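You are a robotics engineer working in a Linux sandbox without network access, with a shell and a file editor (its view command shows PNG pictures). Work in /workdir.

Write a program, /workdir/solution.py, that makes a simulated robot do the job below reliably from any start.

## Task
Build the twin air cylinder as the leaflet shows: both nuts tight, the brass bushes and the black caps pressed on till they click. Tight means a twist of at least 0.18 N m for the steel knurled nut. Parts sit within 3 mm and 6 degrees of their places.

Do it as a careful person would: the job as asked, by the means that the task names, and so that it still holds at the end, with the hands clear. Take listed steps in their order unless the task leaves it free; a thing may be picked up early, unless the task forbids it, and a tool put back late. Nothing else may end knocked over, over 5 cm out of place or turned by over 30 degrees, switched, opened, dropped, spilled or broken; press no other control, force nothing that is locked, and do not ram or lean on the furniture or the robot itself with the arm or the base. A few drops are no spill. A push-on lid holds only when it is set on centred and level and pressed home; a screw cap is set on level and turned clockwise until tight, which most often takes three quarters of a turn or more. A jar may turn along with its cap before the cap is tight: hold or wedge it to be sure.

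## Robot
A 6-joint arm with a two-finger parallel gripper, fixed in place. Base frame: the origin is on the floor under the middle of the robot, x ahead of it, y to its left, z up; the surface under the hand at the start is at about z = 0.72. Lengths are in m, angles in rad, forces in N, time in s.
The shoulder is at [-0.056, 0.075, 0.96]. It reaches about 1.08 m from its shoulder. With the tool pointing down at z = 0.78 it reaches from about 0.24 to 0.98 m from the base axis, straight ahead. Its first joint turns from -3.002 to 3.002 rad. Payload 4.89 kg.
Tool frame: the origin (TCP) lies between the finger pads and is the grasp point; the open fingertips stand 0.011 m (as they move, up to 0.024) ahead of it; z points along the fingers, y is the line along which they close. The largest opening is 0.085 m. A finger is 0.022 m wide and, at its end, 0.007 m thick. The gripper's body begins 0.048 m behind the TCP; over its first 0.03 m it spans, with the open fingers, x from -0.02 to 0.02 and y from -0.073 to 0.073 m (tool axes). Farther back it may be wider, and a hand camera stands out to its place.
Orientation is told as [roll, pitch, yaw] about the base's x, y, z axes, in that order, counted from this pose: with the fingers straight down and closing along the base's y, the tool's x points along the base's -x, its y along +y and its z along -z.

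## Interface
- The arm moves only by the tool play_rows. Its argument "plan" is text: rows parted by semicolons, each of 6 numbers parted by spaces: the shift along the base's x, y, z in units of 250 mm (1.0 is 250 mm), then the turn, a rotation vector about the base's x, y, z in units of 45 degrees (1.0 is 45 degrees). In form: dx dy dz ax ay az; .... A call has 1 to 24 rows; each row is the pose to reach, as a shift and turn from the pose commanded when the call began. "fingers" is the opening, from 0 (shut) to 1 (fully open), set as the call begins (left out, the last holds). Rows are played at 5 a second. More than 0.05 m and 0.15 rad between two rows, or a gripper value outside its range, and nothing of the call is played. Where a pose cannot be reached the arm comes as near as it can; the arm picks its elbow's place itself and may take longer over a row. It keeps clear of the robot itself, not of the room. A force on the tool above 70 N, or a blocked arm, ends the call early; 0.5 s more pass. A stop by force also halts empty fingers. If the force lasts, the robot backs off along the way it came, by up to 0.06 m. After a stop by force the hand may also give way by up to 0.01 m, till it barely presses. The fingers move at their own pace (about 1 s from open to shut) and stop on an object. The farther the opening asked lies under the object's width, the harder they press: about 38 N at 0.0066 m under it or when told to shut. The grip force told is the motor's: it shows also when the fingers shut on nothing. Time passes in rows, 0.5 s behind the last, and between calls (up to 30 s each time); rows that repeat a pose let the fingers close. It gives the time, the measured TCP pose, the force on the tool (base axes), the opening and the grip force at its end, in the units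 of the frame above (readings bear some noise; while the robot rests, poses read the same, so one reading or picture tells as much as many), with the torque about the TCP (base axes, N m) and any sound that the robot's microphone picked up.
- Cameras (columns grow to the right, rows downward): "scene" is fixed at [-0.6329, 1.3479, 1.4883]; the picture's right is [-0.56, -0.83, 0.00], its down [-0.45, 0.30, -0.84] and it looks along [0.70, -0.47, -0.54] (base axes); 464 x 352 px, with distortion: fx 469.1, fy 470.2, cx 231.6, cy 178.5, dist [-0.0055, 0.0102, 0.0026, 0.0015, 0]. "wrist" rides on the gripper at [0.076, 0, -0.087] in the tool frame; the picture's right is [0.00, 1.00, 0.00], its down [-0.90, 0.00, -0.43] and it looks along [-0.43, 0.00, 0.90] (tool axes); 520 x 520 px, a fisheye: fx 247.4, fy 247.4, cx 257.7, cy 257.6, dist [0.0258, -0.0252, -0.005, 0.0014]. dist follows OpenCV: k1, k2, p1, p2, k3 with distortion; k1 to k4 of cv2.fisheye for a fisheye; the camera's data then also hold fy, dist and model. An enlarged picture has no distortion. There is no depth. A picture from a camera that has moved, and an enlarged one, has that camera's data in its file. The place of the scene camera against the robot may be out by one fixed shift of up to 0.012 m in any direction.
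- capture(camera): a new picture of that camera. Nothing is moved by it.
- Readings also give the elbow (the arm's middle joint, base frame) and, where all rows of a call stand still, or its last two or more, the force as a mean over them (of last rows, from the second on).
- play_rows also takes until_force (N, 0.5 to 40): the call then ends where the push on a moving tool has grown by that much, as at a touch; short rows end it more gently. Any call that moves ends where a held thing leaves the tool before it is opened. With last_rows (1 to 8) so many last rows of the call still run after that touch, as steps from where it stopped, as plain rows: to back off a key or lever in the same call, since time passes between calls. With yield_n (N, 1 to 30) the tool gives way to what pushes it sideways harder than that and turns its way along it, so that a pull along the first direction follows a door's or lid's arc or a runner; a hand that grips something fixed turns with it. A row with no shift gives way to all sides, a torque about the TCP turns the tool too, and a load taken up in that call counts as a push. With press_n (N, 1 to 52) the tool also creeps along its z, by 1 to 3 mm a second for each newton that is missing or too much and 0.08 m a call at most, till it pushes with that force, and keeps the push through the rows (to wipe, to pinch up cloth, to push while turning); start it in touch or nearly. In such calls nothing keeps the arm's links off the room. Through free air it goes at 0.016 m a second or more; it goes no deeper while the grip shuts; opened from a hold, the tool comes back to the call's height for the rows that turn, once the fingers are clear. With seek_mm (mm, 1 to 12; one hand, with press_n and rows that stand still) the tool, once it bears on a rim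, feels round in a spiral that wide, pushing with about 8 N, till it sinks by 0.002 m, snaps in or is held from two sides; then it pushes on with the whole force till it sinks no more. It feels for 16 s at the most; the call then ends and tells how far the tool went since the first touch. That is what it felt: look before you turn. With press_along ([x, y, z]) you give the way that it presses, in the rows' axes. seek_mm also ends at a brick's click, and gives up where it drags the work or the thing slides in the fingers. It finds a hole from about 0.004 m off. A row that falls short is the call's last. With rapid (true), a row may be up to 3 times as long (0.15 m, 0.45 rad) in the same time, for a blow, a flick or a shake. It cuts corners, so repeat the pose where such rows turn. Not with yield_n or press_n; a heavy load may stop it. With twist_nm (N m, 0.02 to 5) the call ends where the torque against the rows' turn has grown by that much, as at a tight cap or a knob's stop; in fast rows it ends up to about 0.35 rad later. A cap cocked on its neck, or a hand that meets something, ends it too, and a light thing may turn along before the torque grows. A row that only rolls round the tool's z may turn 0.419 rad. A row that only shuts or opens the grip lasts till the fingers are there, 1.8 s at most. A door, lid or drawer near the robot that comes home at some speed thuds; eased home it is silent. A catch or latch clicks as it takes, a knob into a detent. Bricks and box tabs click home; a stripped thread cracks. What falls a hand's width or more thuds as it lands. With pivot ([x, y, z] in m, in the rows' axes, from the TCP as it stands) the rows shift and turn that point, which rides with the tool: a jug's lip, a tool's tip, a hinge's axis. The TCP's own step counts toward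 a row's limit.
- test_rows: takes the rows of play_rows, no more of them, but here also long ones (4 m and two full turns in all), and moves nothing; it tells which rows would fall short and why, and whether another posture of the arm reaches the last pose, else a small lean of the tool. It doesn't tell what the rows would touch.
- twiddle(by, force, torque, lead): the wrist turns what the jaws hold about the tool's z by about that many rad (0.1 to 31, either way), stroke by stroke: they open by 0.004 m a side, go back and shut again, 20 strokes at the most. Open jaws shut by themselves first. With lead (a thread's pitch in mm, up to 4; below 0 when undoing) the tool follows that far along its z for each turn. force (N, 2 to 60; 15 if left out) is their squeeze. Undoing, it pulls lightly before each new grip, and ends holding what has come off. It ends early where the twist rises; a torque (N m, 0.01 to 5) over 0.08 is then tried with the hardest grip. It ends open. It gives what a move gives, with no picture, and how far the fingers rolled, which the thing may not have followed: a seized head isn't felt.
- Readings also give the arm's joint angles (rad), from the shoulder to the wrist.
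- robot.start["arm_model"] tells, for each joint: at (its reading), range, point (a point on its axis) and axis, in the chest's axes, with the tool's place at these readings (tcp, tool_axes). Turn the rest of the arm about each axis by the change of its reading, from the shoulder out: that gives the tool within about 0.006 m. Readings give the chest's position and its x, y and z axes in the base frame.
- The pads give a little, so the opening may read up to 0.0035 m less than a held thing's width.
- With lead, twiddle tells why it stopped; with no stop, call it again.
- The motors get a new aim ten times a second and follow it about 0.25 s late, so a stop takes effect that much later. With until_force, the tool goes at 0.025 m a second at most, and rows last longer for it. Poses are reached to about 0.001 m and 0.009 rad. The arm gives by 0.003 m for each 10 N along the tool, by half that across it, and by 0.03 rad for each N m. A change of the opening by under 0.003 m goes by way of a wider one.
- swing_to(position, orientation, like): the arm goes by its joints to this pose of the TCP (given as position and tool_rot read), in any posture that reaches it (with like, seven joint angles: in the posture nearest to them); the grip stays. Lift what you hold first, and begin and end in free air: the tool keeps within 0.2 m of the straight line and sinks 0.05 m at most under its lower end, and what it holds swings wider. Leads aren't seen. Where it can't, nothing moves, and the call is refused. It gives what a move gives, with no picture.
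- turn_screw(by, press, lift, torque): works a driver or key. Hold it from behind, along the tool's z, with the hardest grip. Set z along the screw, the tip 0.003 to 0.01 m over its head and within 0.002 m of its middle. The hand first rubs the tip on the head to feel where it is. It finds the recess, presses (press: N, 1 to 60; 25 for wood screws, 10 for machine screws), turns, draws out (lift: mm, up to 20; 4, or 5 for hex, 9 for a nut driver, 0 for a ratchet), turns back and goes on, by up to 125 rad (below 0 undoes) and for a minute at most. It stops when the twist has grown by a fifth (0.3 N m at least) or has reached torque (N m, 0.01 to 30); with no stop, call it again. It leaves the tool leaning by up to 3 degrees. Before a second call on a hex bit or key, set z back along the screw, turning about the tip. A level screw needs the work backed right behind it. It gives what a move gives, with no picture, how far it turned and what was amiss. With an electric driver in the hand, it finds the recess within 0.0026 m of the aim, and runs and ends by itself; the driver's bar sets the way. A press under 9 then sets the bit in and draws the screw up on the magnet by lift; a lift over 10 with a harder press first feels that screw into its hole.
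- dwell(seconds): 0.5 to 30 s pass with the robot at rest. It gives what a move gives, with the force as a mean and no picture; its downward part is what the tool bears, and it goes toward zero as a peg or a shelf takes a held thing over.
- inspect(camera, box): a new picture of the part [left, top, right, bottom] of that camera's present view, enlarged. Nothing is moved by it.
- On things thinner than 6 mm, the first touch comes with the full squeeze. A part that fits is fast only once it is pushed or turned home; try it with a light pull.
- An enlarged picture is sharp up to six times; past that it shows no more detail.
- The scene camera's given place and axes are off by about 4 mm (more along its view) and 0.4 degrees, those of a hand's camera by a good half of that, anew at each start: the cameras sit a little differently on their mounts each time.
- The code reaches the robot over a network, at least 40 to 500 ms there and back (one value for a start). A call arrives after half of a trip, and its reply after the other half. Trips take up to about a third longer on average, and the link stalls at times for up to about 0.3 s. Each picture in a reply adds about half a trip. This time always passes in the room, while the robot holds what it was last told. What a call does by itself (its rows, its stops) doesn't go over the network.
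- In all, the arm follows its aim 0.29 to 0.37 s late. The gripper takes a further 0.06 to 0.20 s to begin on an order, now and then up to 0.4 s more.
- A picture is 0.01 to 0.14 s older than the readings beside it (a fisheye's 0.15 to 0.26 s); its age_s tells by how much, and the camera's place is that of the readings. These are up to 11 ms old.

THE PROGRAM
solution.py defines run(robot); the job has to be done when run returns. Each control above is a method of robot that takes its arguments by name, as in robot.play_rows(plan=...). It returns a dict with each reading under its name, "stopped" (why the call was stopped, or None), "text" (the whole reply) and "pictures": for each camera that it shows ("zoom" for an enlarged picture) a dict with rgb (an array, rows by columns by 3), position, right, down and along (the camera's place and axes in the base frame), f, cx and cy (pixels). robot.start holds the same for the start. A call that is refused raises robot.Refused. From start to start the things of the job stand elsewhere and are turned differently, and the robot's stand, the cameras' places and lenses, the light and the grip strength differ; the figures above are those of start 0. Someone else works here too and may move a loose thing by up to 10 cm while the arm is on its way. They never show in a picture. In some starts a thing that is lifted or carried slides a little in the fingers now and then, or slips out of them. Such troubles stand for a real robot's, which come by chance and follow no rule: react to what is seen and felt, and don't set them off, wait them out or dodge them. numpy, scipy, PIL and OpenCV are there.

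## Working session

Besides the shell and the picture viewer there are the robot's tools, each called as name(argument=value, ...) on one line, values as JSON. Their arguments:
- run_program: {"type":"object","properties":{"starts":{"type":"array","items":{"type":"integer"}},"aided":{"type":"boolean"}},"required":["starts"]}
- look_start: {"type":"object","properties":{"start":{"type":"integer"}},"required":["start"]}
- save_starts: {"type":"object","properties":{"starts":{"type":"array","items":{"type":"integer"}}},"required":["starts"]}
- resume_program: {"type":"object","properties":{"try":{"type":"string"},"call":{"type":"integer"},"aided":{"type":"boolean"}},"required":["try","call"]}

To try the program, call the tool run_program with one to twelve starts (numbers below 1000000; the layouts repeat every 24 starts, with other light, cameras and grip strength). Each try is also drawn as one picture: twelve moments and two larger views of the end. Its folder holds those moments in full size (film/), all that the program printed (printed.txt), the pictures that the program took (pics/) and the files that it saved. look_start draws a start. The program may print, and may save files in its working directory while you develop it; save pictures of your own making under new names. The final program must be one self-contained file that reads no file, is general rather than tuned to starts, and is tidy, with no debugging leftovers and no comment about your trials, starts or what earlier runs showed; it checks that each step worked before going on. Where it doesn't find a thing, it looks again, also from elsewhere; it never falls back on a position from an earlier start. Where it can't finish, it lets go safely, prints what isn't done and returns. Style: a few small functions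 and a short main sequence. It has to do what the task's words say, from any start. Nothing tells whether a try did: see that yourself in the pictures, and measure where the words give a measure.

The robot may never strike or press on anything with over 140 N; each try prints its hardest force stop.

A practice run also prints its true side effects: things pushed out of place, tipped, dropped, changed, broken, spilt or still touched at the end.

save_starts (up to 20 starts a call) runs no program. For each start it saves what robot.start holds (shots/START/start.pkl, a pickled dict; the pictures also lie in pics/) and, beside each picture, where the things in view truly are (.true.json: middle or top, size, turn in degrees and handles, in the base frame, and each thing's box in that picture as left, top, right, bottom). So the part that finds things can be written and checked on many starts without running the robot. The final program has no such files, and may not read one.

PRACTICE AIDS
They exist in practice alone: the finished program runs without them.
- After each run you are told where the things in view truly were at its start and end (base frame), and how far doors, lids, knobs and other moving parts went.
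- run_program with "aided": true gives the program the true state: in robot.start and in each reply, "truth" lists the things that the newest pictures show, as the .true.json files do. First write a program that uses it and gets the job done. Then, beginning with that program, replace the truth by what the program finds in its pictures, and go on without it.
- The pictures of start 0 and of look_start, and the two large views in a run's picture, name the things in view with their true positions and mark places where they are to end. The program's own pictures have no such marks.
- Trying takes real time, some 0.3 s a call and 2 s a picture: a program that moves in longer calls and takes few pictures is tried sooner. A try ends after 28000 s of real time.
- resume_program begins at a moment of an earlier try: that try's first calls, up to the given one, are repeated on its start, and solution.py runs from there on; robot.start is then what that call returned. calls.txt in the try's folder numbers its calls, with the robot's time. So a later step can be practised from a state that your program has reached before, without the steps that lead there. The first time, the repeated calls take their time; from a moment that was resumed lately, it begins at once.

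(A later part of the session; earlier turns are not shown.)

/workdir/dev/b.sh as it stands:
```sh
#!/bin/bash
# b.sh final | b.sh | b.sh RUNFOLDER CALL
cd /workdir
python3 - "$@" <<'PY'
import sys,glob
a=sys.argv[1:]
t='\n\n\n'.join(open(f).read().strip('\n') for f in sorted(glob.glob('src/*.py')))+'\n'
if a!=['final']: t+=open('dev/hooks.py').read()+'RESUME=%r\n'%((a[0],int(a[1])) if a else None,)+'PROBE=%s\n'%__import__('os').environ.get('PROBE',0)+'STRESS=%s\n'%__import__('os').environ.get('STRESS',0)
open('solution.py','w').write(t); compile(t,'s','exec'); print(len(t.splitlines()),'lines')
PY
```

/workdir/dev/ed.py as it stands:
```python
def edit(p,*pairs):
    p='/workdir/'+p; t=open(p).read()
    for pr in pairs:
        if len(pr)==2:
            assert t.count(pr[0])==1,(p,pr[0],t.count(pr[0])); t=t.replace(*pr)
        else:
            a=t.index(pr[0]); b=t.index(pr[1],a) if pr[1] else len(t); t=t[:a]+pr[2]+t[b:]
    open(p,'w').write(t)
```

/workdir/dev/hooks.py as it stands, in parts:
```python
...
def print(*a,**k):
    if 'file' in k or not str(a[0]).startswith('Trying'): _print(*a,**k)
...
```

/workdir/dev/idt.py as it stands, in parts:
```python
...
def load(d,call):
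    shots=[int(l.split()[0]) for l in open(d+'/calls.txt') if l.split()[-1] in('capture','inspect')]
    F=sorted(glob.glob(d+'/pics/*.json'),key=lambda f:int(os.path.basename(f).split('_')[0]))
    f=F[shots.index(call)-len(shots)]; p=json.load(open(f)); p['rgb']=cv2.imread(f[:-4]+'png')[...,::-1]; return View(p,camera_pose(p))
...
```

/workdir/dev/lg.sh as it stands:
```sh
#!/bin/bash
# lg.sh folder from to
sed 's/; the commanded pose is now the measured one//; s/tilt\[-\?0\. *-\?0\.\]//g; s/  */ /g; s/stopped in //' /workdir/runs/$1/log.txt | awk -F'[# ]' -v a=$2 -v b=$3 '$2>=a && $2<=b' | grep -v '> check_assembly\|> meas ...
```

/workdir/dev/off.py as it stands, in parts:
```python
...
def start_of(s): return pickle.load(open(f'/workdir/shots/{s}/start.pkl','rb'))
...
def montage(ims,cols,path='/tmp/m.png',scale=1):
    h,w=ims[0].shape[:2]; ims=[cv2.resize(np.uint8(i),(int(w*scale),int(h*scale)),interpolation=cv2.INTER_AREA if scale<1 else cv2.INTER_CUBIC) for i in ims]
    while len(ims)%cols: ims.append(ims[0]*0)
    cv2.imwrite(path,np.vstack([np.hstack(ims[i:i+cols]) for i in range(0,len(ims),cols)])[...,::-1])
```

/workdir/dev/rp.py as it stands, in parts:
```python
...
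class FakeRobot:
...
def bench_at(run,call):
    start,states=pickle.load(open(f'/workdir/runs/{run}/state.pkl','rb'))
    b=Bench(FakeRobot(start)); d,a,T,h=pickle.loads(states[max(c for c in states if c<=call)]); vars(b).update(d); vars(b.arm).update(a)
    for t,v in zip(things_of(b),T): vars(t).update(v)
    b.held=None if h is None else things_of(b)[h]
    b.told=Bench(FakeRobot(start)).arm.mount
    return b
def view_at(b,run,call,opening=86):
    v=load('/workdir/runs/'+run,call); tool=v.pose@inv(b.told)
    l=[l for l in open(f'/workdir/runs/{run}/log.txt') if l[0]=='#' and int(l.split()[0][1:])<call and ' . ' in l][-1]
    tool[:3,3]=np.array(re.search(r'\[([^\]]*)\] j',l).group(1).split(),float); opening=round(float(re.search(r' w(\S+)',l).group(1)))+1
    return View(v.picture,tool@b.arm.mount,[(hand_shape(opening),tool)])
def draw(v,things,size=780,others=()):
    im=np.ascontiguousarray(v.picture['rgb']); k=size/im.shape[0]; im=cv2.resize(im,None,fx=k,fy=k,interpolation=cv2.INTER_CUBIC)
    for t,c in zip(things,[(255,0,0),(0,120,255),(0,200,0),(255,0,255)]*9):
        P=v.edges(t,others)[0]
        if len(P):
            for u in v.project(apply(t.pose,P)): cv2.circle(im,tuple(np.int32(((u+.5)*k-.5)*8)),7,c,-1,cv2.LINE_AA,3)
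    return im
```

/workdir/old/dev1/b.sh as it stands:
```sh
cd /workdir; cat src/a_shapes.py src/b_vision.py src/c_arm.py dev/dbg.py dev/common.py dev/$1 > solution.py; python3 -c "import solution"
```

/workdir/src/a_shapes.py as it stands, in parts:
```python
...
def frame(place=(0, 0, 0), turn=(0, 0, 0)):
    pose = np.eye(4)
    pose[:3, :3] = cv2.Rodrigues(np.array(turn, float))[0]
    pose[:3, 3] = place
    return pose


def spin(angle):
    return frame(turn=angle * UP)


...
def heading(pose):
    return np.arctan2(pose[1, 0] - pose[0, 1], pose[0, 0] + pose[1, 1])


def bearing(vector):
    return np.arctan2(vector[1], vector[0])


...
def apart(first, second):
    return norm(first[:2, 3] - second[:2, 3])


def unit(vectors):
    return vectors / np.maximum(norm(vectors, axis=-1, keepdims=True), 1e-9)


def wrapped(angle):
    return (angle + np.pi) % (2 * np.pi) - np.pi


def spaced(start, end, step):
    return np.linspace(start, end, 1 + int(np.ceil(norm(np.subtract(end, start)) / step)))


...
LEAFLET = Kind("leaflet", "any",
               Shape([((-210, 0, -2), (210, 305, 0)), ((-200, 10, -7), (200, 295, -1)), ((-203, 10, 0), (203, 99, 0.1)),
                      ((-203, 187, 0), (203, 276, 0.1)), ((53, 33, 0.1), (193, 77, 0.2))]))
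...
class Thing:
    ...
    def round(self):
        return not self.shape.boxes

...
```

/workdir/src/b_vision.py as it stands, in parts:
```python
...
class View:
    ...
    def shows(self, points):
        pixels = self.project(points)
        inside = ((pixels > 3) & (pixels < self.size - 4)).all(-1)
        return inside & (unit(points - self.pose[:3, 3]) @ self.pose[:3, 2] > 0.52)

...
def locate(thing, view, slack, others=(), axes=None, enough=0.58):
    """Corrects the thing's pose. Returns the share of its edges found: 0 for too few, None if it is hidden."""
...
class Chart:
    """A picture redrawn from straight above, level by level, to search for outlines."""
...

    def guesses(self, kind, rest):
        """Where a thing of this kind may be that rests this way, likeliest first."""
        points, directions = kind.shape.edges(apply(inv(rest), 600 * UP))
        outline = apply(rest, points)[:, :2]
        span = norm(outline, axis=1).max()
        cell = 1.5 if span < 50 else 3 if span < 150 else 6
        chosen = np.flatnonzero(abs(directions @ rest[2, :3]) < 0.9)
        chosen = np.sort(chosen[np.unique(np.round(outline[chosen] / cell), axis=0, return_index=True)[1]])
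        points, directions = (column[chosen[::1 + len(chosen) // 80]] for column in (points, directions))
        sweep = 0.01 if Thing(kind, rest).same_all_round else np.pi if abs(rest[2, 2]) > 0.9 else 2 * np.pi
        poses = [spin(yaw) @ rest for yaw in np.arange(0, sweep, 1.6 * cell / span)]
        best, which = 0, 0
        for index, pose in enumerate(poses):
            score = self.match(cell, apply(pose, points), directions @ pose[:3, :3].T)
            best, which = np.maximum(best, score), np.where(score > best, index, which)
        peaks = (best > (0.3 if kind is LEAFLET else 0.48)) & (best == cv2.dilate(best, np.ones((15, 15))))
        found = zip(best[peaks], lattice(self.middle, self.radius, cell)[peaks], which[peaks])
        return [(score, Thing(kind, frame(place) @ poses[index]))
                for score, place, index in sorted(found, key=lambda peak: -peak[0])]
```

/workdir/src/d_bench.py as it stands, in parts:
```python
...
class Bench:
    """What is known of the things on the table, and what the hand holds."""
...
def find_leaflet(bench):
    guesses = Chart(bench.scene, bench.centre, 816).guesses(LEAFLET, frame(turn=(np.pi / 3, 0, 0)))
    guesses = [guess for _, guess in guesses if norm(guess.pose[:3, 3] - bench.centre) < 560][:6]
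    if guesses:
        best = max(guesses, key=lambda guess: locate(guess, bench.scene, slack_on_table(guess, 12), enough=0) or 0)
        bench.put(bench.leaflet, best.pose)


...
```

```bash
cd /workdir && dev/b.sh final; grep 'leaflet\|see calibrate base\|<genexpr>' runs/028_start72/log.txt | sed 's/  */ /g' | cut -c1-130 | head -20; grep leaflet runs/025_start48/log.txt | sed 's/  */ /g' | cut -c1-130 | sed -n '1p;7,12p'; grep -A2 'pick_up base' runs/025_start48/log.txt | sed 's/  */ /g';  dev/lg.sh 028_start72 30 46 | grep -v 'see calibrate'
```

```text
1639 lines
#0 t0 > find_leaflet
#0 t0 see <lambda> leaflet 0.57 [150.8 471.4 720. ] tilt[-117. -858.] yaw-7.7 d [-20.8 6.1 0. ] 
#0 t0 see <lambda> leaflet 0.56 [184. 466.5 720. ] tilt[-118. -858.] yaw-7.8 d [-35.6 7.3 0. ] 
#0 t0 see <lambda> leaflet 0.22 [296.5 572.7 720. ] tilt[-794. -347.] yaw-66.4 d [-1.2 -0.5 0. ] 
#0 t0 see <lambda> leaflet 0.17 [ 59. 305.6 720. ] tilt[ 85. -862.] yaw5.7 d [-4.7 2.3 0. ] 
#0 t0 see <lambda> leaflet 0.18 [216.6 775.6 720. ] tilt[-780. -377.] yaw-64.2 d [ 3. -19.6 0. ] 
#0 t0 see <lambda> leaflet 0.27 [-13.6 300.8 720. ] tilt[-699. 511.] yaw-126.2 d [0.7 3.6 0. ] 
#9 t24 see review leaflet 0.33 [130.7 474.8 720. ] tilt[-132. -856.] yaw-8.8 d [-20.1 3.4 0. ] 
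#38 t84 see <genexpr> base 0.93 [398.9 808.4 719.8] tilt[0. 0.] yaw137.4 d [-0. -0. 0.3] f032
#38 t84 see <genexpr> base 0.92 [399.1 808.4 719.3] tilt[0. 0.] yaw137.4 d [ 0.1 -0.1 -0.2] f033
#38 t84 see <genexpr> base 0.91 [399. 808.4 719.7] tilt[0. 0.] yaw137.4 d [ 0.1 -0.1 0.2] f034
#38 t84 see <genexpr> base 0.93 [398.9 808.5 719.3] tilt[0. 0.] yaw137.4 d [-0. 0.1 -0.3] f035
#38 t84 see <genexpr> base 0.91 [399. 808.4 719.5] tilt[0. 0.] yaw137.4 d [ 0.1 -0. 0. ] f036
#43 t113 see review leaflet 0.40 [144.1 457. 719.5] tilt[-119. -858.] yaw-7.9 d [-32.8 -1.4 0. ] 
#48 t125 see review leaflet 0.39 [143.1 457.3 719.5] tilt[-117. -858.] yaw-7.7 d [-33.8 -1.1 0. ] 
#53 t138 see review leaflet 0.40 [144.6 456.9 719.5] tilt[-117. -858.] yaw-7.8 d [-32.3 -1.5 0. ] 
#58 t151 see review leaflet 0.41 [142.5 457.3 719.5] tilt[-117. -858.] yaw-7.8 d [-34.3 -1.1 0. ] 
#63 t165 see review leaflet 0.39 [144.4 457. 719.5] tilt[-115. -858.] yaw-7.7 d [-32.5 -1.5 0. ] 
#68 t179 see review leaflet 0.41 [143.7 457.1 719.5] tilt[-118. -858.] yaw-7.9 d [-33.2 -1.4 0. ] 
#73 t193 see review leaflet 0.42 [142.2 458.1 719.5] tilt[-121. -858.] yaw-8.0 d [-34.6 -0.4 0. ] 
#0 t0 > find_leaflet
#0 t0 see <lambda> leaflet 0.17 [492.9 646.3 720. ] tilt[-603. -622.] yaw-44.1 d [ 23.1 -27.1 0. ] 
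#37 t77 > pick_up base
#37 t77 > plan_grasp base
#37 t77 grasp [399. 808.7 760.4] tilt[0. 0.] yaw0.0 open43 via None
--
#39 t103 see pick_up base 0.88 [399.1 808.5 720. ] tilt[0. 0.] yaw137.4 d [ 0.1 -0.2 0. ] f034
#40 t105 . swin 1 [398.8 808.2 880.2] j0.19 F [-0.2, -0.8, 0.3] Tz 0.02 w43.8 
#41 t106 . play 3 [398.8 808.3 880.4] j0.19 F [-0.06, -0.02, -0.03] Tz 0.01 w43.8 
#31 . play 15 {fingers: 1.0} [326.4 781.4 917.5] j-0.92 F [-0.21, -0.41, 0.16] w85.1 
#33 . play 15 {fingers: 1.0} [440.6 768.9 909.3] j0.04 F [0.44, -0.09, -0.09] w85.1 
#35 . play 13 {fingers: 1.0} [328.1 809.9 930.2] j1.24 F [0.0, 0.04, 0.6] w85.1 
#37 . play 12 {fingers: 1.0} [392.9 805.3 909.9] j2.01 F [0.03, 0.22, 0.03] w85.1 
#38 see rough_mount base 0.86 [396.3 804. 717.7] yaw137.1 d [ 3.1 -0.7 -2.3] f022
#38 see rough_mount base 0.90 [394.6 808.4 716.4] yaw137.0 d [ 1.4 3.7 -3.6] f023
#38 see rough_mount base 0.90 [398.1 813.6 718.6] yaw137.1 d [ 4.9 8.9 -1.4] f024
#38 see rough_mount base 0.92 [403.2 812.2 718.6] yaw137.1 d [10. 7.5 -1.4] f025
#38 see rough_mount base 0.91 [404. 807.7 718.3] yaw137.1 d [10.8 3.1 -1.7] f026
#38 see rough_mount base 0.86 [399. 808.4 719.6] yaw137.1 d [-0.1 -0.1 -0. ] f027
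#38 see rough_mount base 0.90 [399.2 808.2 719.4] yaw137.0 d [ 0.1 -0.2 -0.2] f028
#38 see rough_mount base 0.91 [399.2 808.6 720.5] yaw137.1 d [0.1 0.2 0.9] f029
#38 see rough_mount base 0.92 [399.2 808.7 719.4] yaw137.1 d [ 0.1 0.2 -0.2] f030
#38 see rough_mount base 0.91 [399. 808.4 720.2] yaw137.1 d [-0.1 -0. 0.6] f031
#38 see <genexpr> base 0.93 [398.9 808.4 719.8] yaw137.4 d [-0. -0. 0.3] f032
#38 see <genexpr> base 0.92 [399.1 808.4 719.3] yaw137.4 d [ 0.1 -0.1 -0.2] f033
#38 see <genexpr> base 0.91 [399. 808.4 719.7] yaw137.4 d [ 0.1 -0.1 0.2] f034
#38 see <genexpr> base 0.93 [398.9 808.5 719.3] yaw137.4 d [-0. 0.1 -0.3] f035
#38 see <genexpr> base 0.91 [399. 808.4 719.5] yaw137.4 d [ 0.1 -0. 0. ] f036
#38 == STEP bring_base_near cpu55
#38 > bring_base_near
#38 > pick_up base
#38 TROUBLE the base cannot be grasped where it seems to be
#38 > recover
#39 . play 1 {fingers: 1.0} [392.8 805.3 909.9] j2.01 F [0.07, -0.28, -0.16] w85.1 
#40 . play 3 [393.7 805.6 934.2] j2.01 F [-1.1, 0.1, 0.2] w85.1 
#40 > search base
#41 . play 24 {fingers: 1.0} [ 321.8 784.7 1049.9] j-1.11 F [-0.1, -0.5, -0.5] w85.1 
#42 . play 6 {fingers: 1.0} [ 309.6 781.6 1070.5] j-1.65 F [-0.35, -0.31, -0.11] w85.1 
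#42 > scan 1
#43 see review leaflet 0.40 [144.1 457. 719.5] tilt[-119. -858.] yaw-7.9 d [-32.8 -1.4 0. ] 
#44 see likeness base 0.88 [398.4 808.3 719.5] yaw137.4 d [0.2 1.9 0. ] True f037
#44 at [398.4 808.3 719.5] yaw137.4
#44 > bring_base_near
#44 > pick_up base
#44 TROUBLE the base cannot be grasped where it seems to be
#44 > recover
#45 . play 1 {fingers: 1.0} [ 309.7 781.6 1070.4] j-1.65 F [-0.05, -0.01, 0.13] w85.1 
#46 . play 1 [ 310.5 781.7 1075.3] j-1.65 F [-0.1, 0.9, -0.3] w85.1 
#46 > search base
```

```bash
cd /workdir && grep -n "L=" dev/plan.py | head -3; cat > /tmp/t.py <<'E'
exec(open('/workdir/dev/rp.py').read())
run='028_start72'; b=bench_at(run,38); print(b.leaflet.pose[:3,3])
for r in ('025_start48','020_start24'): print(r,bench_at(r,60).leaflet.pose[:3,3])
L=open(f'/workdir/runs/{run}/log.txt').read().splitlines()
C=[int(l.split()[0][1:])+1 for l in L if '> scan' in l][:6]; print(C)
o=bench_at('025_start48',60).leaflet
ims=[cv2.resize(draw(b.scene,[b.leaflet,o],520),(520,520))]+[draw(view_at(b,run,c),[b.leaflet,o],520) for c in C[:5]]
montage(ims,3)
E
python3 /tmp/t.py
```

```text
3:L=pickle.load(open('/workdir/dev/leaf.pkl','rb'))
[176.88 458.46 719.53]
025_start48 [115.31 491.66 719.97]
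020_start24 [122.13 490.87 720.24]
[2, 9, 18, 27, 43, 48]
```

View /tmp/m.png

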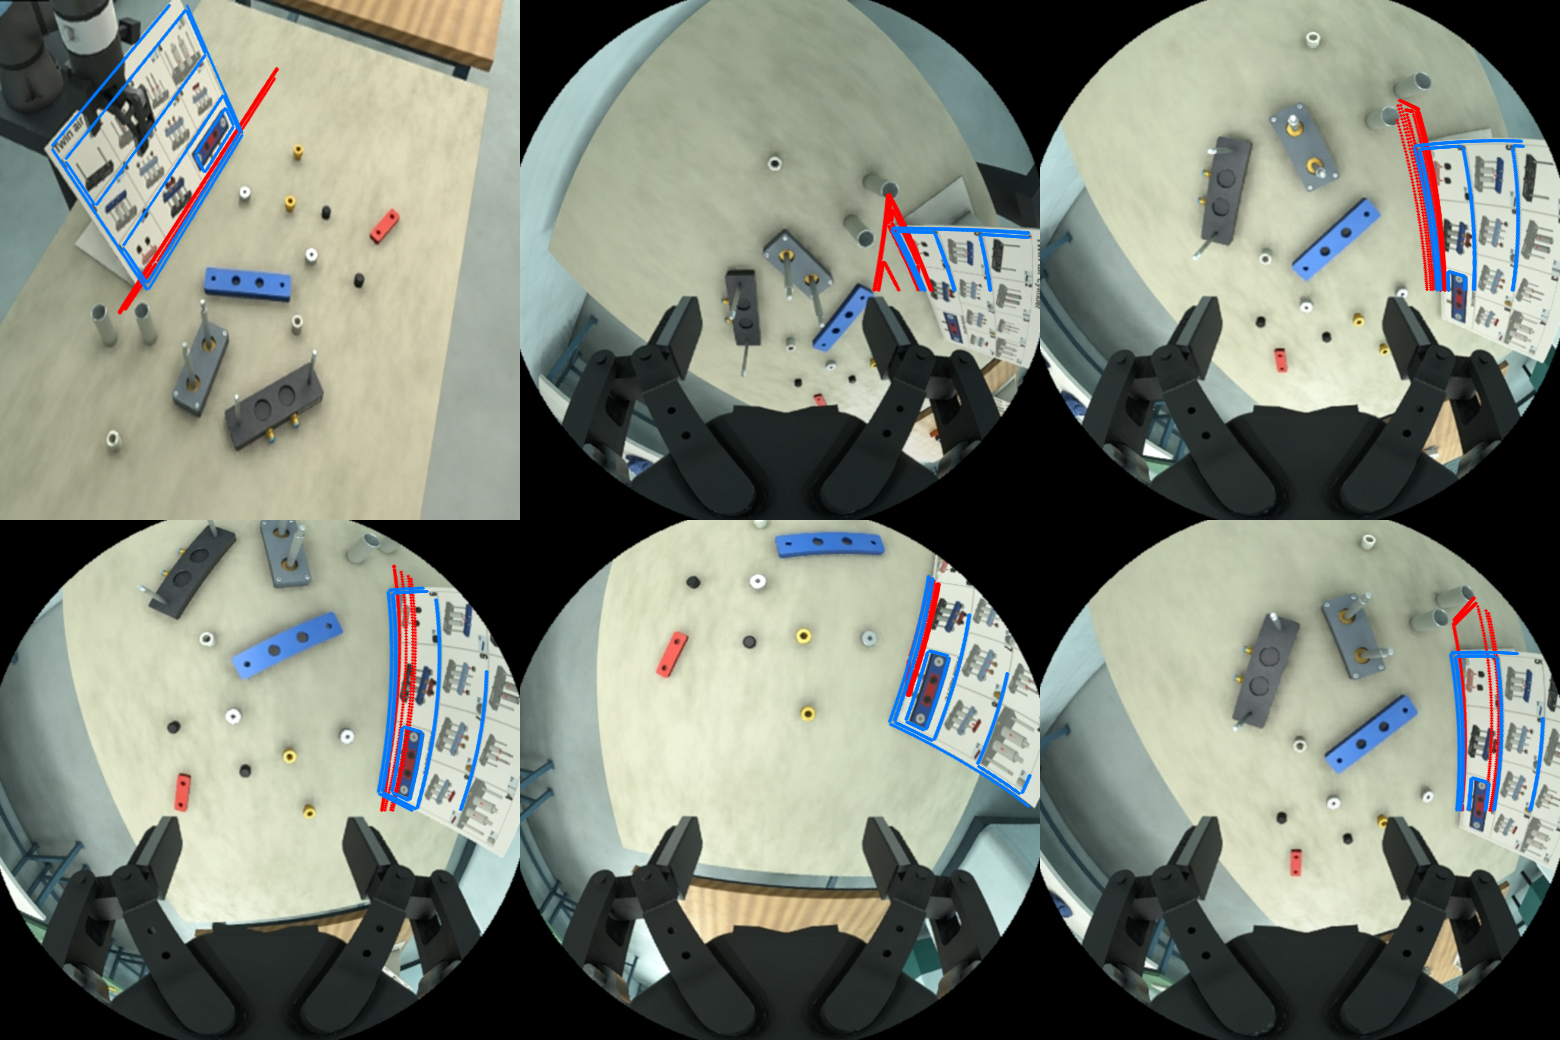

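```bash
cd /workdir && cat > /tmp/t.py <<'E'
exec(open('/workdir/dev/rp.py').read())
L=pickle.load(open('/workdir/dev/leaf.pkl','rb'))
out=[]
for s in range(24):
    b=Bench(FakeRobot(start_of(s))); t=Thing(LEAFLET,L[s]); out.append('%.2f/%.2f'%(unit(b.scene.pose[:3,3]-L[s][:3,3])@L[s][:3,2], b.scene.shows(t.skin).mean()))
print(*out)
for d in sorted(glob.glob('/workdir/runs/02[03568]*')+glob.glob('/workdir/runs/019*')):
    run=d.split('/')[-1]; s=int(d.split('start')[1]); p=[bench_at(run,c).leaflet.pose for c in (0,99999)]
    e=[(apart(q,L[s%24]),abs(wrapped(heading(q)-heading(L[s%24])))) for q in p]
    if max(e[0][0]-15,e[1][0])>14: print(run,np.array(e).ravel())
E
python3 /tmp/t.py
```

```text
0.77/1.00 0.86/1.00 0.85/0.97 0.71/0.95 0.82/1.00 0.63/1.00 0.78/0.97 0.78/1.00 0.87/1.00 0.78/1.00 0.84/1.00 0.66/0.96 0.83/1.00 0.85/0.99 0.86/1.00 0.83/0.97 0.79/1.00 0.79/1.00 0.88/1.00 0.74/1.00 0.81/0.99 0.88/1.00 0.82/0.97 0.72/1.00
019_start26 [25.48  0.01 29.39  0.  ]
019_start31 [31.12  0.02 29.01  0.02]
019_start33 [16.95  0.02 19.56  0.01]
019_start34 [12.06  0.   19.69  0.06]
019_start35 [32.7   0.02 17.52  0.01]
019_start39 [23.77  0.   16.22  0.02]
019_start42 [ 9.73  0.04 15.25  0.02]
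020_start10 [ 3.77  0.02 14.03  0.  ]
020_start11 [ 0.01  0.   16.09  0.  ]
020_start18 [ 0.    0.   15.98  0.  ]
020_start21 [ 0.01  0.   31.88  0.03]
020_start36 [ 8.03  0.   22.53  0.02]
020_start44 [40.87  0.02 20.84  0.  ]
020_start7 [ 0.02  0.   23.    0.02]
020_start8 [ 5.97  0.04 23.    0.02]
020_start9 [ 0.05  0.   19.88  0.01]
023_start28 [20.94  0.02 24.27  0.02]
023_start30 [14.26  0.02 19.35  0.01]
023_start37 [11.01  0.02 23.26  0.01]
023_start40 [16.59  0.01 14.46  0.01]
023_start43 [17.62  0.06 16.79  0.04]
023_start47 [ 6.5   0.01 16.45  0.01]
023_start50 [24.64  0.01 37.56  0.  ]
023_start53 [48.77  0.02 16.33  0.02]
025_start45 [ 8.29  0.03 22.23  0.  ]
025_start48 [14.09  0.01 14.45  0.  ]
025_start52 [24.8   0.02 22.07  0.02]
025_start53 [48.77  0.02 16.35  0.02]
025_start54 [24.3   0.02 25.3   0.01]
025_start55 [18.35  0.02 24.22  0.01]
025_start56 [14.5   0.05 26.11  0.07]
025_start57 [ 5.54  0.02 20.64  0.02]
025_start58 [12.77  0.01 17.88  0.02]
026_start60 [37.76  0.02 37.76  0.02]
026_start61 [19.21  0.03 19.71  0.02]
026_start62 [30.53  0.    5.04  0.  ]
026_start64 [25.02  0.02 14.9   0.  ]
026_start66 [18.14  0.01 20.36  0.01]
026_start67 [188.33   3.12 188.33   3.12]
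026_start68 [41.07  0.03 14.48  0.01]
026_start69 [28.13  0.04 36.47  0.03]
028_start60 [37.76  0.02 22.63  0.01]
028_start61 [19.21  0.03 16.44  0.  ]
028_start72 [45.06  3.12 73.76  3.11]
028_start74 [40.71  0.01 32.7   0.02]
028_start76 [20.68  0.01 26.48  0.02]
028_start79 [39.37  0.02 28.34  0.01]
```

```bash
cd /workdir && cat > /tmp/e.py <<'E'
exec(open('/workdir/dev/ed.py').read())
edit('src/b_vision.py',
('''    def guesses(self, kind, rest):
        """Where a thing of this kind may be that rests this way, likeliest first."""
''','''    def guesses(self, kind, rest):
        """Where a thing of this kind may be that rests this way, likeliest first."""
'''),
("""        sweep = 0.01 if Thing(kind, rest).same_all_round else np.pi if abs(rest[2, 2]) > 0.9 else 2 * np.pi
        poses = [spin(yaw) @ rest for yaw in np.arange(0, sweep, 1.6 * cell / span)]
""","""        sweep = 1.3 if kind is LEAFLET else np.pi if abs(rest[2, 2]) < 0.9 else 0 if Thing(kind).round else np.pi / 2
        poses = [spin(yaw) @ rest for yaw in spaced(-sweep, sweep, 1.6 * cell / span)]
"""))
edit('src/d_bench.py',
("""    guesses = Chart(bench.scene, bench.centre, 816).guesses(LEAFLET, frame(turn=(np.pi / 3, 0, 0)))
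""","""    \"\"\"It leans back on a stand, about facing the scene camera.\"\"\"
    facing = spin(bearing(bench.scene.pose[:3, 2]) - np.pi / 2) @ frame(turn=(np.pi / 3, 0, 0))
    guesses = Chart(bench.scene, bench.centre, 816).guesses(LEAFLET, facing)
"""))
E
python3 /tmp/e.py; cat > dev/lf.py <<'E'
exec(open('/workdir/dev/rp.py').read())
D={int(d.split('start')[1]):d for d in sorted(glob.glob('/workdir/runs/02[03568]*')+glob.glob('/workdir/runs/019*'))}
R=collections.defaultdict(list)
for s,d in sorted(D.items())[int(sys.argv[1])::2]:
    run=d.split('/')[-1]; b=bench_at(run,0); find_leaflet(b); p0=b.leaflet.pose; sh=[locate(Thing(LEAFLET,p0),b.scene,(3,3,0,0,0,.01),enough=0)]
    for c in [int(l.split()[0][1:])+1 for l in open(d+'/log.txt') if '> scan' in l][:4]:
        w=view_at(b,run,c)
        if w.shows(b.leaflet.skin).mean()>.3:
            t=Thing(LEAFLET,b.leaflet.pose); sh.append(locate(t,w,(36,36,0,0,0,.04),enough=0) or 0)
            if sh[-1]>.58: b.leaflet.pose=t.pose
    print(s%24,s,b.leaflet.pose[:2,3].round(),'%.0f'%np.degrees(heading(b.leaflet.pose)),'%.0f'%apart(p0,b.leaflet.pose),np.array(sh),flush=True)
E
python3 dev/lf.py 0 > /tmp/a & python3 dev/lf.py 1 > /tmp/b; wait; sort -n /tmp/a /tmp/b | sed 's/\. / /g; s/0\././g; s/  */ /g'
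```

```text
0 24 [122 491.] 173 6 [.69 .92 .75 .75]
0 48 [115 492.] 173 14 [.77 .73 .8 .76 .72]
0 72 [114 485.] 173 11 [.69 .77 .79 .71 .76]
1 25 [789 639.] -41 9 [.78 .73 .8 ]
1 49 [790 649.] -42 3 [.85 .75 .65]
1 73 [789 636.] -41 9 [.7 .7]
2 26 [657 705.] -51 19 [.75 .76]
2 50 [653 706.] -52 15 [.82 .79 .71]
2 74 [650 703.] -52 11 [.79 .76 .71]
3 27 [ 362 1028.] -1 5 [.7 .77]
3 51 [ 355 1008.] -2 24 [.79 .67 .81]
4 28 [879 519.] -42 4 [.74 .8 .72]
4 52 [875 521.] -42 16 [.79 .77 .73]
4 76 [882 517.] -42 7 [.83 .76 .72]
5 53 [857 724.] -40 32 [.65 .68 .8 ]
6 30 [942 31.] -43 8 [.67 .75]
6 54 [943 316.] -43 20 [.78 .78 .85]
7 31 [985 674.] 95 0 [.3 .23]
7 55 [840 606.] -45 4 [.64 .74 .75]
7 7 [843 604.] -46 23 [.75 .73 .74]
7 79 [845 601.] -46 21 [.65 .72]
8 56 [782 644.] -52 14 [.71 .79 .69]
8 8 [773 647.] -53 17 [.7 .79 .79]
9 33 [595 771.] -32 4 [.79 .86 .73]
9 57 [594 77.] -31 25 [.77 .76]
9 9 [595 769.] -31 20 [.78 .74]
10 10 [901 542.] -45 21 [.62 .73]
10 34 [898 544.] -46 30 [.74 .7 ]
10 58 [906 547.] -45 5 [.76 .72]
11 11 [787 722.] -41 23 [.64 .75 .73]
11 35 [783 718.] -41 27 [.81 .72]
11 59 [784 707.] -41 20 [.78 .66]
12 36 [ 467 -244.] 93 24 [.65 .73 .75 .73]
12 60 [ 479 -254.] 94 13 [.75 .71 .77 .79]
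13 37 [798 702.] -50 11 [.78 .76]
13 61 [797 703.] -49 20 [.68 .74]
14 38 [797 688.] -31 12 [.78 .76 .69]
14 62 [794 691.] -32 33 [.7 .62]
15 15 [770 723.] -57 2 [.82 .64]
15 39 [245 297.] -52 0 [.29 .21 .13 .33 .08]
15 63 [768 724.] -56 10 [.65 .83 .75]
16 40 [809 538.] -48 12 [.73 .67 .77]
16 64 [808 541.] -48 20 [.74 .81 .88]
17 41 [822 702.] -43 2 [.83 .7 ]
17 65 [828 703.] -42 16 [.77 .74]
18 18 [683 774.] -30 15 [.74 .8 .7 ]
18 42 [688 781.] -31 6 [.75 .71 .79]
18 66 [686 785.] -30 11 [.71 .72 .8 ]
19 43 [534 839.] -59 12 [.73 .77 .85]
19 67 [538 836.] -59 4 [.7 .74 .72]
20 44 [945 551.] -43 27 [.77 .72]
20 68 [929 548.] -44 31 [.72 .6 ]
21 21 [794 689.] -42 37 [.78 .81 .75]
21 45 [799 696.] -43 20 [.75 .74]
21 69 [790 693.] -43 14 [.71 .71]
22 46 [762 778.] -55 7 [.77 .77]
22 70 [770 777.] -53 12 [.81 .74]
23 47 [486 13.] 95 22 [.71 .68 .81 .82]
23 71 [479 16.] 95 10 [.78 .86 .75 .72]
```

```bash
cd /workdir && ls && wc -l src/* && cat src/a_shapes.py
```

```text
dev
old
pics
runs
shots
solution.py
src
start0
  333 src/a_shapes.py
  257 src/b_vision.py
  153 src/c_arm.py
  328 src/d_bench.py
  566 src/e_steps.py
 1637 total
"""Builds the twin air cylinder. Lengths are in mm; poses are 4x4 matrices in the base frame."""
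from contextlib import suppress
from dataclasses import dataclass
from functools import cache, cached_property
from itertools import product

import cv2
import numpy as np
from numpy.linalg import inv, norm
from scipy.spatial.transform import Rotation


# ---------------------------------------------------------------- geometry

UP = np.array([0.0, 0.0, 1.0])
DOWNWARD = np.diag([-1.0, 1.0, -1.0, 1.0])
ALL_ROUND = np.linspace(0, 2 * np.pi, 24, endpoint=False)
EITHER_WAY = np.array([0, np.pi])
PADS = (0, 0, 13)           # where the fingers have a thing, in the tool frame


class Trouble(Exception):
    """A step did not work."""


class NotFound(Trouble):
    """A thing is nowhere to be seen."""


class Lost(Trouble):
    """A thing is not where it was thought to be."""

    def __init__(self, thing, state="is not where it should be"):
        super().__init__(f"the {thing.kind.name} {state}")
        self.thing = thing


def frame(place=(0, 0, 0), turn=(0, 0, 0)):
    pose = np.eye(4)
    pose[:3, :3] = cv2.Rodrigues(np.array(turn, float))[0]
    pose[:3, 3] = place
    return pose


def spin(angle):
    return frame(turn=angle * UP)


def tilt(angle):
    return frame(turn=(0, angle, 0))


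def about(axes, motion):
    """The motion, given in those axes, in the base frame."""
    return axes @ motion @ inv(axes)


def raised(pose, height):
    return frame(height * UP) @ pose


def apply(pose, points):
    return np.asarray(points, float) @ pose[:3, :3].T + pose[:3, 3]


def turn_between(first, second):
    return Rotation.from_matrix(second[:3, :3] @ first[:3, :3].T).as_rotvec()


def heading(pose):
    return np.arctan2(pose[1, 0] - pose[0, 1], pose[0, 0] + pose[1, 1])


def bearing(vector):
    return np.arctan2(vector[1], vector[0])


def slant(pose):
    """The angle between the pose's z axis and the upward direction."""
    return np.arccos(np.clip(pose[2, 2], -1, 1))


def apart(first, second):
    return norm(first[:2, 3] - second[:2, 3])


def unit(vectors):
    return vectors / np.maximum(norm(vectors, axis=-1, keepdims=True), 1e-9)


def wrapped(angle):
    return (angle + np.pi) % (2 * np.pi) - np.pi


def spaced(start, end, step):
    return np.linspace(start, end, 1 + int(np.ceil(norm(np.subtract(end, start)) / step)))


def lattice(middle, radius, step):
    """A level square of points, as rows by columns."""
    steps = np.arange(step / 2 - radius, radius, step)
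    return np.dstack(np.meshgrid(steps, steps, [0])) + middle


def ring(x, radius, z, count):
    angle = np.linspace(0, 2 * np.pi, count, endpoint=False)
    outward = np.c_[np.cos(angle), np.sin(angle), np.zeros(count)]
    return radius * outward + (x, 0, z), np.cross(UP, outward)


def line(start, end):
    points = spaced(start, end, 2.5)
    return points, np.tile(unit(np.subtract(end, start)), (len(points), 1))


class Shape:
    """A solid of boxes (low corner, high corner), and of posts and holes (x, [(radius, z), ...])."""

    def __init__(self, boxes=(), posts=(), holes=()):
        self.boxes = [np.sort(np.array(box, float), axis=0) for box in boxes]
        self.posts = [(x, np.array(profile, float)) for x, profile in posts]
        self.holes = [(x, np.array(profile, float)) for x, profile in holes]

    def gap(self, points):
        """About how far the points are outside the solid, with its holes filled."""
        x, y, z = np.moveaxis(points, -1, 0)
        gaps = []
        for low, high in self.boxes:
            beyond = np.maximum(low - points, points - high)
            gaps.append(norm(np.maximum(beyond, 0), axis=-1) + np.minimum(beyond.max(-1), 0))
        for middle, profile in self.posts:
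            radius, height = profile.T
            sideways = np.hypot(x - middle, y) - np.interp(z, height, radius)
            gaps.append(np.maximum(sideways, np.maximum(height[0] - z, z - height[-1])))
        return np.min(gaps, axis=0)

    def hides(self, points, eye):
        """Which of the points the solid hides from the eye."""
        steps = np.r_[0.3, 0.7, 1.2, 2:30:1.5, 30:240:4]
        steps = np.minimum(steps, norm(eye - points, axis=1)[:, None] - 30)
        rays = points[:, None] + unit(eye - points)[:, None] * steps[..., None]
        solid = self.gap(rays) < -0.01
        for middle, profile in self.holes:
            bore = np.interp(rays[..., 2], profile[:, 1], profile[:, 0], 0, 0)
            solid &= np.hypot(rays[..., 0] - middle, rays[..., 1]) >= bore
        return solid.any(1)

    def edges(self, eye):
        """Points on the edges and outlines that the eye sees, with their directions."""
        found = [ring(x, radius, z, int(24 + 2 * radius))
                 for x, profile in self.posts + self.holes for radius, z in profile]
        for x, profile in self.posts:
            for ((radius, low), (next_radius, high)), side in product(zip(profile, profile[1:]), (-1, 1)):
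                away = np.hypot(eye[0] - x, eye[1])
                if radius == next_radius and away > radius:
                    angle = np.arctan2(eye[1], eye[0] - x) + side * np.arccos(radius / away)
                    foot = np.array([x + radius * np.cos(angle), radius * np.sin(angle), 0])
                    found.append(line(foot + low * UP, foot + high * UP))
        for low, high in self.boxes:
            for side, z in product((low, high), (low[2], high[2])):
                found.append(line((low[0] + 4, side[1], z), (high[0] - 4, side[1], z)))
                found.append(line((side[0], low[1] + 4, z), (side[0], high[1] - 4, z)))
        points, directions = (np.vstack(column) for column in zip(*found))
        seen = ~self.hides(points, eye)
        return points[seen], directions[seen]

    @cached_property
    def skin(self):
        """Points all over the solid."""
        points = [list(product(*(spaced(a, b, max(7, (b - a) / 30)) for a, b in box.T))) for box in self.boxes]
        for x, profile in self.posts:
            radius, height = profile.T
            points += [ring(x, np.interp(z, height, radius), z, 12)[0]
                       for z in np.r_[height, spaced(height[0], height[-1], 12)]]
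        points = np.vstack(points)
        return points[self.gap(points) > -0.5]

    @cached_property
    def corners(self):
        return np.vstack([list(product(*box.T)) for box in self.boxes])


def slab(length, width, height):
    return [((-length / 2, -width / 2, 0), (length / 2, width / 2, height))]


def drilled(places, *profile):
    return [(x, profile) for x in places]


def turned(outside, bore=None):
    return Shape([], [(0, outside)], [(0, bore)] if bore else [])


def fingertip(opening):
    """How far the fingertips stand ahead of the TCP."""
    return np.interp(opening, (0, 21, 35, 45, 55, 70, 85), (24, 24, 23, 21.7, 19.8, 16.2, 11))


@cache
def hand_shape(opening):
    """The gripper with its camera, in the tool frame."""
    half, tip = opening / 2, fingertip(opening)
    boxes = [((-20, -70, -95), (20, 70, -48)), ((-40, -40, -200), (40, 40, -72)),
             ((-62, -18, -120), (-38, 18, -70)), ((38, -17, -130), (104, 17, -82))]
    for side in (-1, 1):
        for width, thickness, back, front in ((11, 8, 38, 0), (8, 15, 38, 4), (20, 24, 60, 32),
                                              (15, 38, 72, 36), (15, 48, 72, 50)):
            boxes.append(((-width, side * half, tip - back), (width, side * (half + thickness), tip - front)))
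    return Shape(boxes)


# ---------------------------------------------------------------- the parts

@dataclass(frozen=True, eq=False)
class Kind:
    name: str
    colour: str
    shape: Shape
    width: float = 0        # between the fingers
    grip: float = 0         # height of the fingertips over its foot
    seats: tuple = (0,)     # its places along the base
    level: float = 0        # height of its foot once it is fitted
    entry: float = 0        # height of its foot where it first meets the assembly
    slopes: tuple = (0,)    # the slopes that its axis may have when it lies on its side
    bulk: Shape = None      # the room it may take up, if that is more than its shape


BORES, TIES, RACK_HOLES = (-26, 26), (-76, 76), (-35, 35)
TIE_RODS = [(x, [(4, 24), (4, 129), (3, 130)]) for x in TIES]

LEAFLET = Kind("leaflet", "any",
               Shape([((-210, 0, -2), (210, 305, 0)), ((-200, 10, -7), (200, 295, -1)), ((-203, 10, 0), (203, 99, 0.1)),
                      ((-203, 187, 0), (203, 276, 0.1)), ((53, 33, 0.1), (193, 77, 0.2))]))
BASE = Kind("base", "any",
            Shape(slab(190, 58, 24), TIE_RODS, drilled(BORES, (15.3, 16), (15.3, 22.5), (16.8, 24))),
            width=29, grip=17, bulk=Shape(slab(190, 58, 24) + slab(66, 94, 20), TIE_RODS))
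RACK = Kind("rack", "any", Shape(slab(140, 60, 30), holes=drilled(RACK_HOLES, (13, 29), (14, 30))))
BARREL = Kind("barrel", "grey",
              turned([(14.5, 0), (15, 0.5), (15, 89.5), (14.5, 90)], [(13.8, 0), (13, 0.8), (13, 89.2), (13.8, 90)]),
              width=30, grip=64, seats=BORES, level=16, entry=24)
ROD = Kind("piston rod", "any",
           turned([(11.6, 0), (12.6, 1), (12.6, 13), (11.6, 14), (6, 14.01),
                   (6, 133.5), (5.5, 134), (4, 134.01), (4, 155), (3, 156)]),
           width=12, grip=108, seats=BORES, level=16, entry=106, slopes=(-0.055,))
SLEEVE = Kind("sleeve", "pale",
              turned([(9.8, 0), (11, 1.2), (11, 28.8), (9.8, 30)], [(8, 0), (6.5, 1.5), (6.5, 28.5), (8, 30)]),
              width=22, grip=12, seats=BORES, level=30, entry=172)
HEAD = Kind("head", "blue",
            Shape(slab(190, 42, 20), holes=drilled(TIES, (6, 0), (4.5, 1.5), (4.5, 19.2), (5.3, 20))
                  + drilled(BORES, (16.8, 0), (15.3, 1.5), (15.3, 5), (9.2, 5.01), (9.2, 19.2), (10, 20))),
            width=42, grip=4, level=101, entry=172)
NUT = Kind("nut", "pale",
           turned([(9, 0), (9, 5), (12.4, 5.01), (13.4, 6), (13.4, 19), (12.4, 20)], [(5.6, 0), (4.4, 1.2), (4.4, 20)]),
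           width=28, grip=6, seats=TIES, level=121, entry=130, slopes=(0, 0.63))
BUSH = Kind("bush", "brass",
            turned([(8, 0), (9, 1), (9, 12), (12.5, 12.01), (12.5, 23), (11.5, 24)], [(7.6, 0), (6.4, 1.2), (6.4, 24)]),
            width=25, grip=15.5, seats=BORES, level=109, entry=172, slopes=(0, 0.3))
YOKE = Kind("yoke", "red",
            Shape(slab(84, 26, 12), holes=drilled(BORES, (5.8, 0), (4.6, 1.2), (4.6, 10.8), (5.8, 12))),
            width=26, grip=3, level=150, entry=172)
CAP = Kind("cap", "black",
           turned([(11, 0), (11, 15), (8, 19)], [(5.4, 0), (4.2, 1.2), (4.2, 10)]),
           width=22, grip=4, seats=BORES, level=162, entry=172, slopes=(0, -0.64))
PARTS = (BARREL, ROD, SLEEVE, HEAD, NUT, BUSH, YOKE, CAP)       # in the leaflet's order
ONE_WAY_UP = (HEAD, NUT, BUSH, CAP)
ON_EDGE = frame(turn=(np.pi / 2, 0, 0))


@dataclass(eq=False)
class Thing:
    kind: Kind
    pose: np.ndarray = None
    seat: float = 0
    known: bool = False         # whether the pose can be relied on
    fitted: bool = False
    propped: bool = False       # whether it lies with one end on something
    view: object = None         # the picture in which it was found

    @property
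    def shape(self):
        return self.kind.shape

    @property
    def bulk(self):
        return self.kind.bulk or self.kind.shape

    @property
    def height(self):
        return self.shape.skin[:, 2].max()

    @property
    def length(self):
        return np.ptp(self.shape.skin, axis=0).max()

    @property
    def middle(self):
        return apply(self.pose, self.height / 2 * UP)

    @property
    def heights(self):
        """Those of its lowest and highest points."""
        return self.skin[:, 2].min(), self.skin[:, 2].max()

    @property
    def skin(self):
        return apply(self.pose, self.bulk.skin)

    @property
    def round(self):
        return not self.shape.boxes

    @property
    def upright(self):
        return slant(self.pose) < 0.3

    @property
    def same_all_round(self):
        return self.round and abs(self.pose[2, 2]) > 0.9


def resting(kind, turn):
    """The pose, turned like this, in which a part lies on the origin."""
    pose = frame(-Thing(kind, turn).middle) @ turn
    return raised(pose, -Thing(kind, pose).heights[0])


def ways_to_rest(kind, fallen):
    turns = [np.eye(4)]
    if fallen and kind in PARTS:
        turns += [tilt(np.pi / 2 - slope) for slope in kind.slopes] if Thing(kind).round else [ON_EDGE]
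        turns += [tilt(np.pi)] * (kind in ONE_WAY_UP)
    return [resting(kind, turn) for turn in turns]
```

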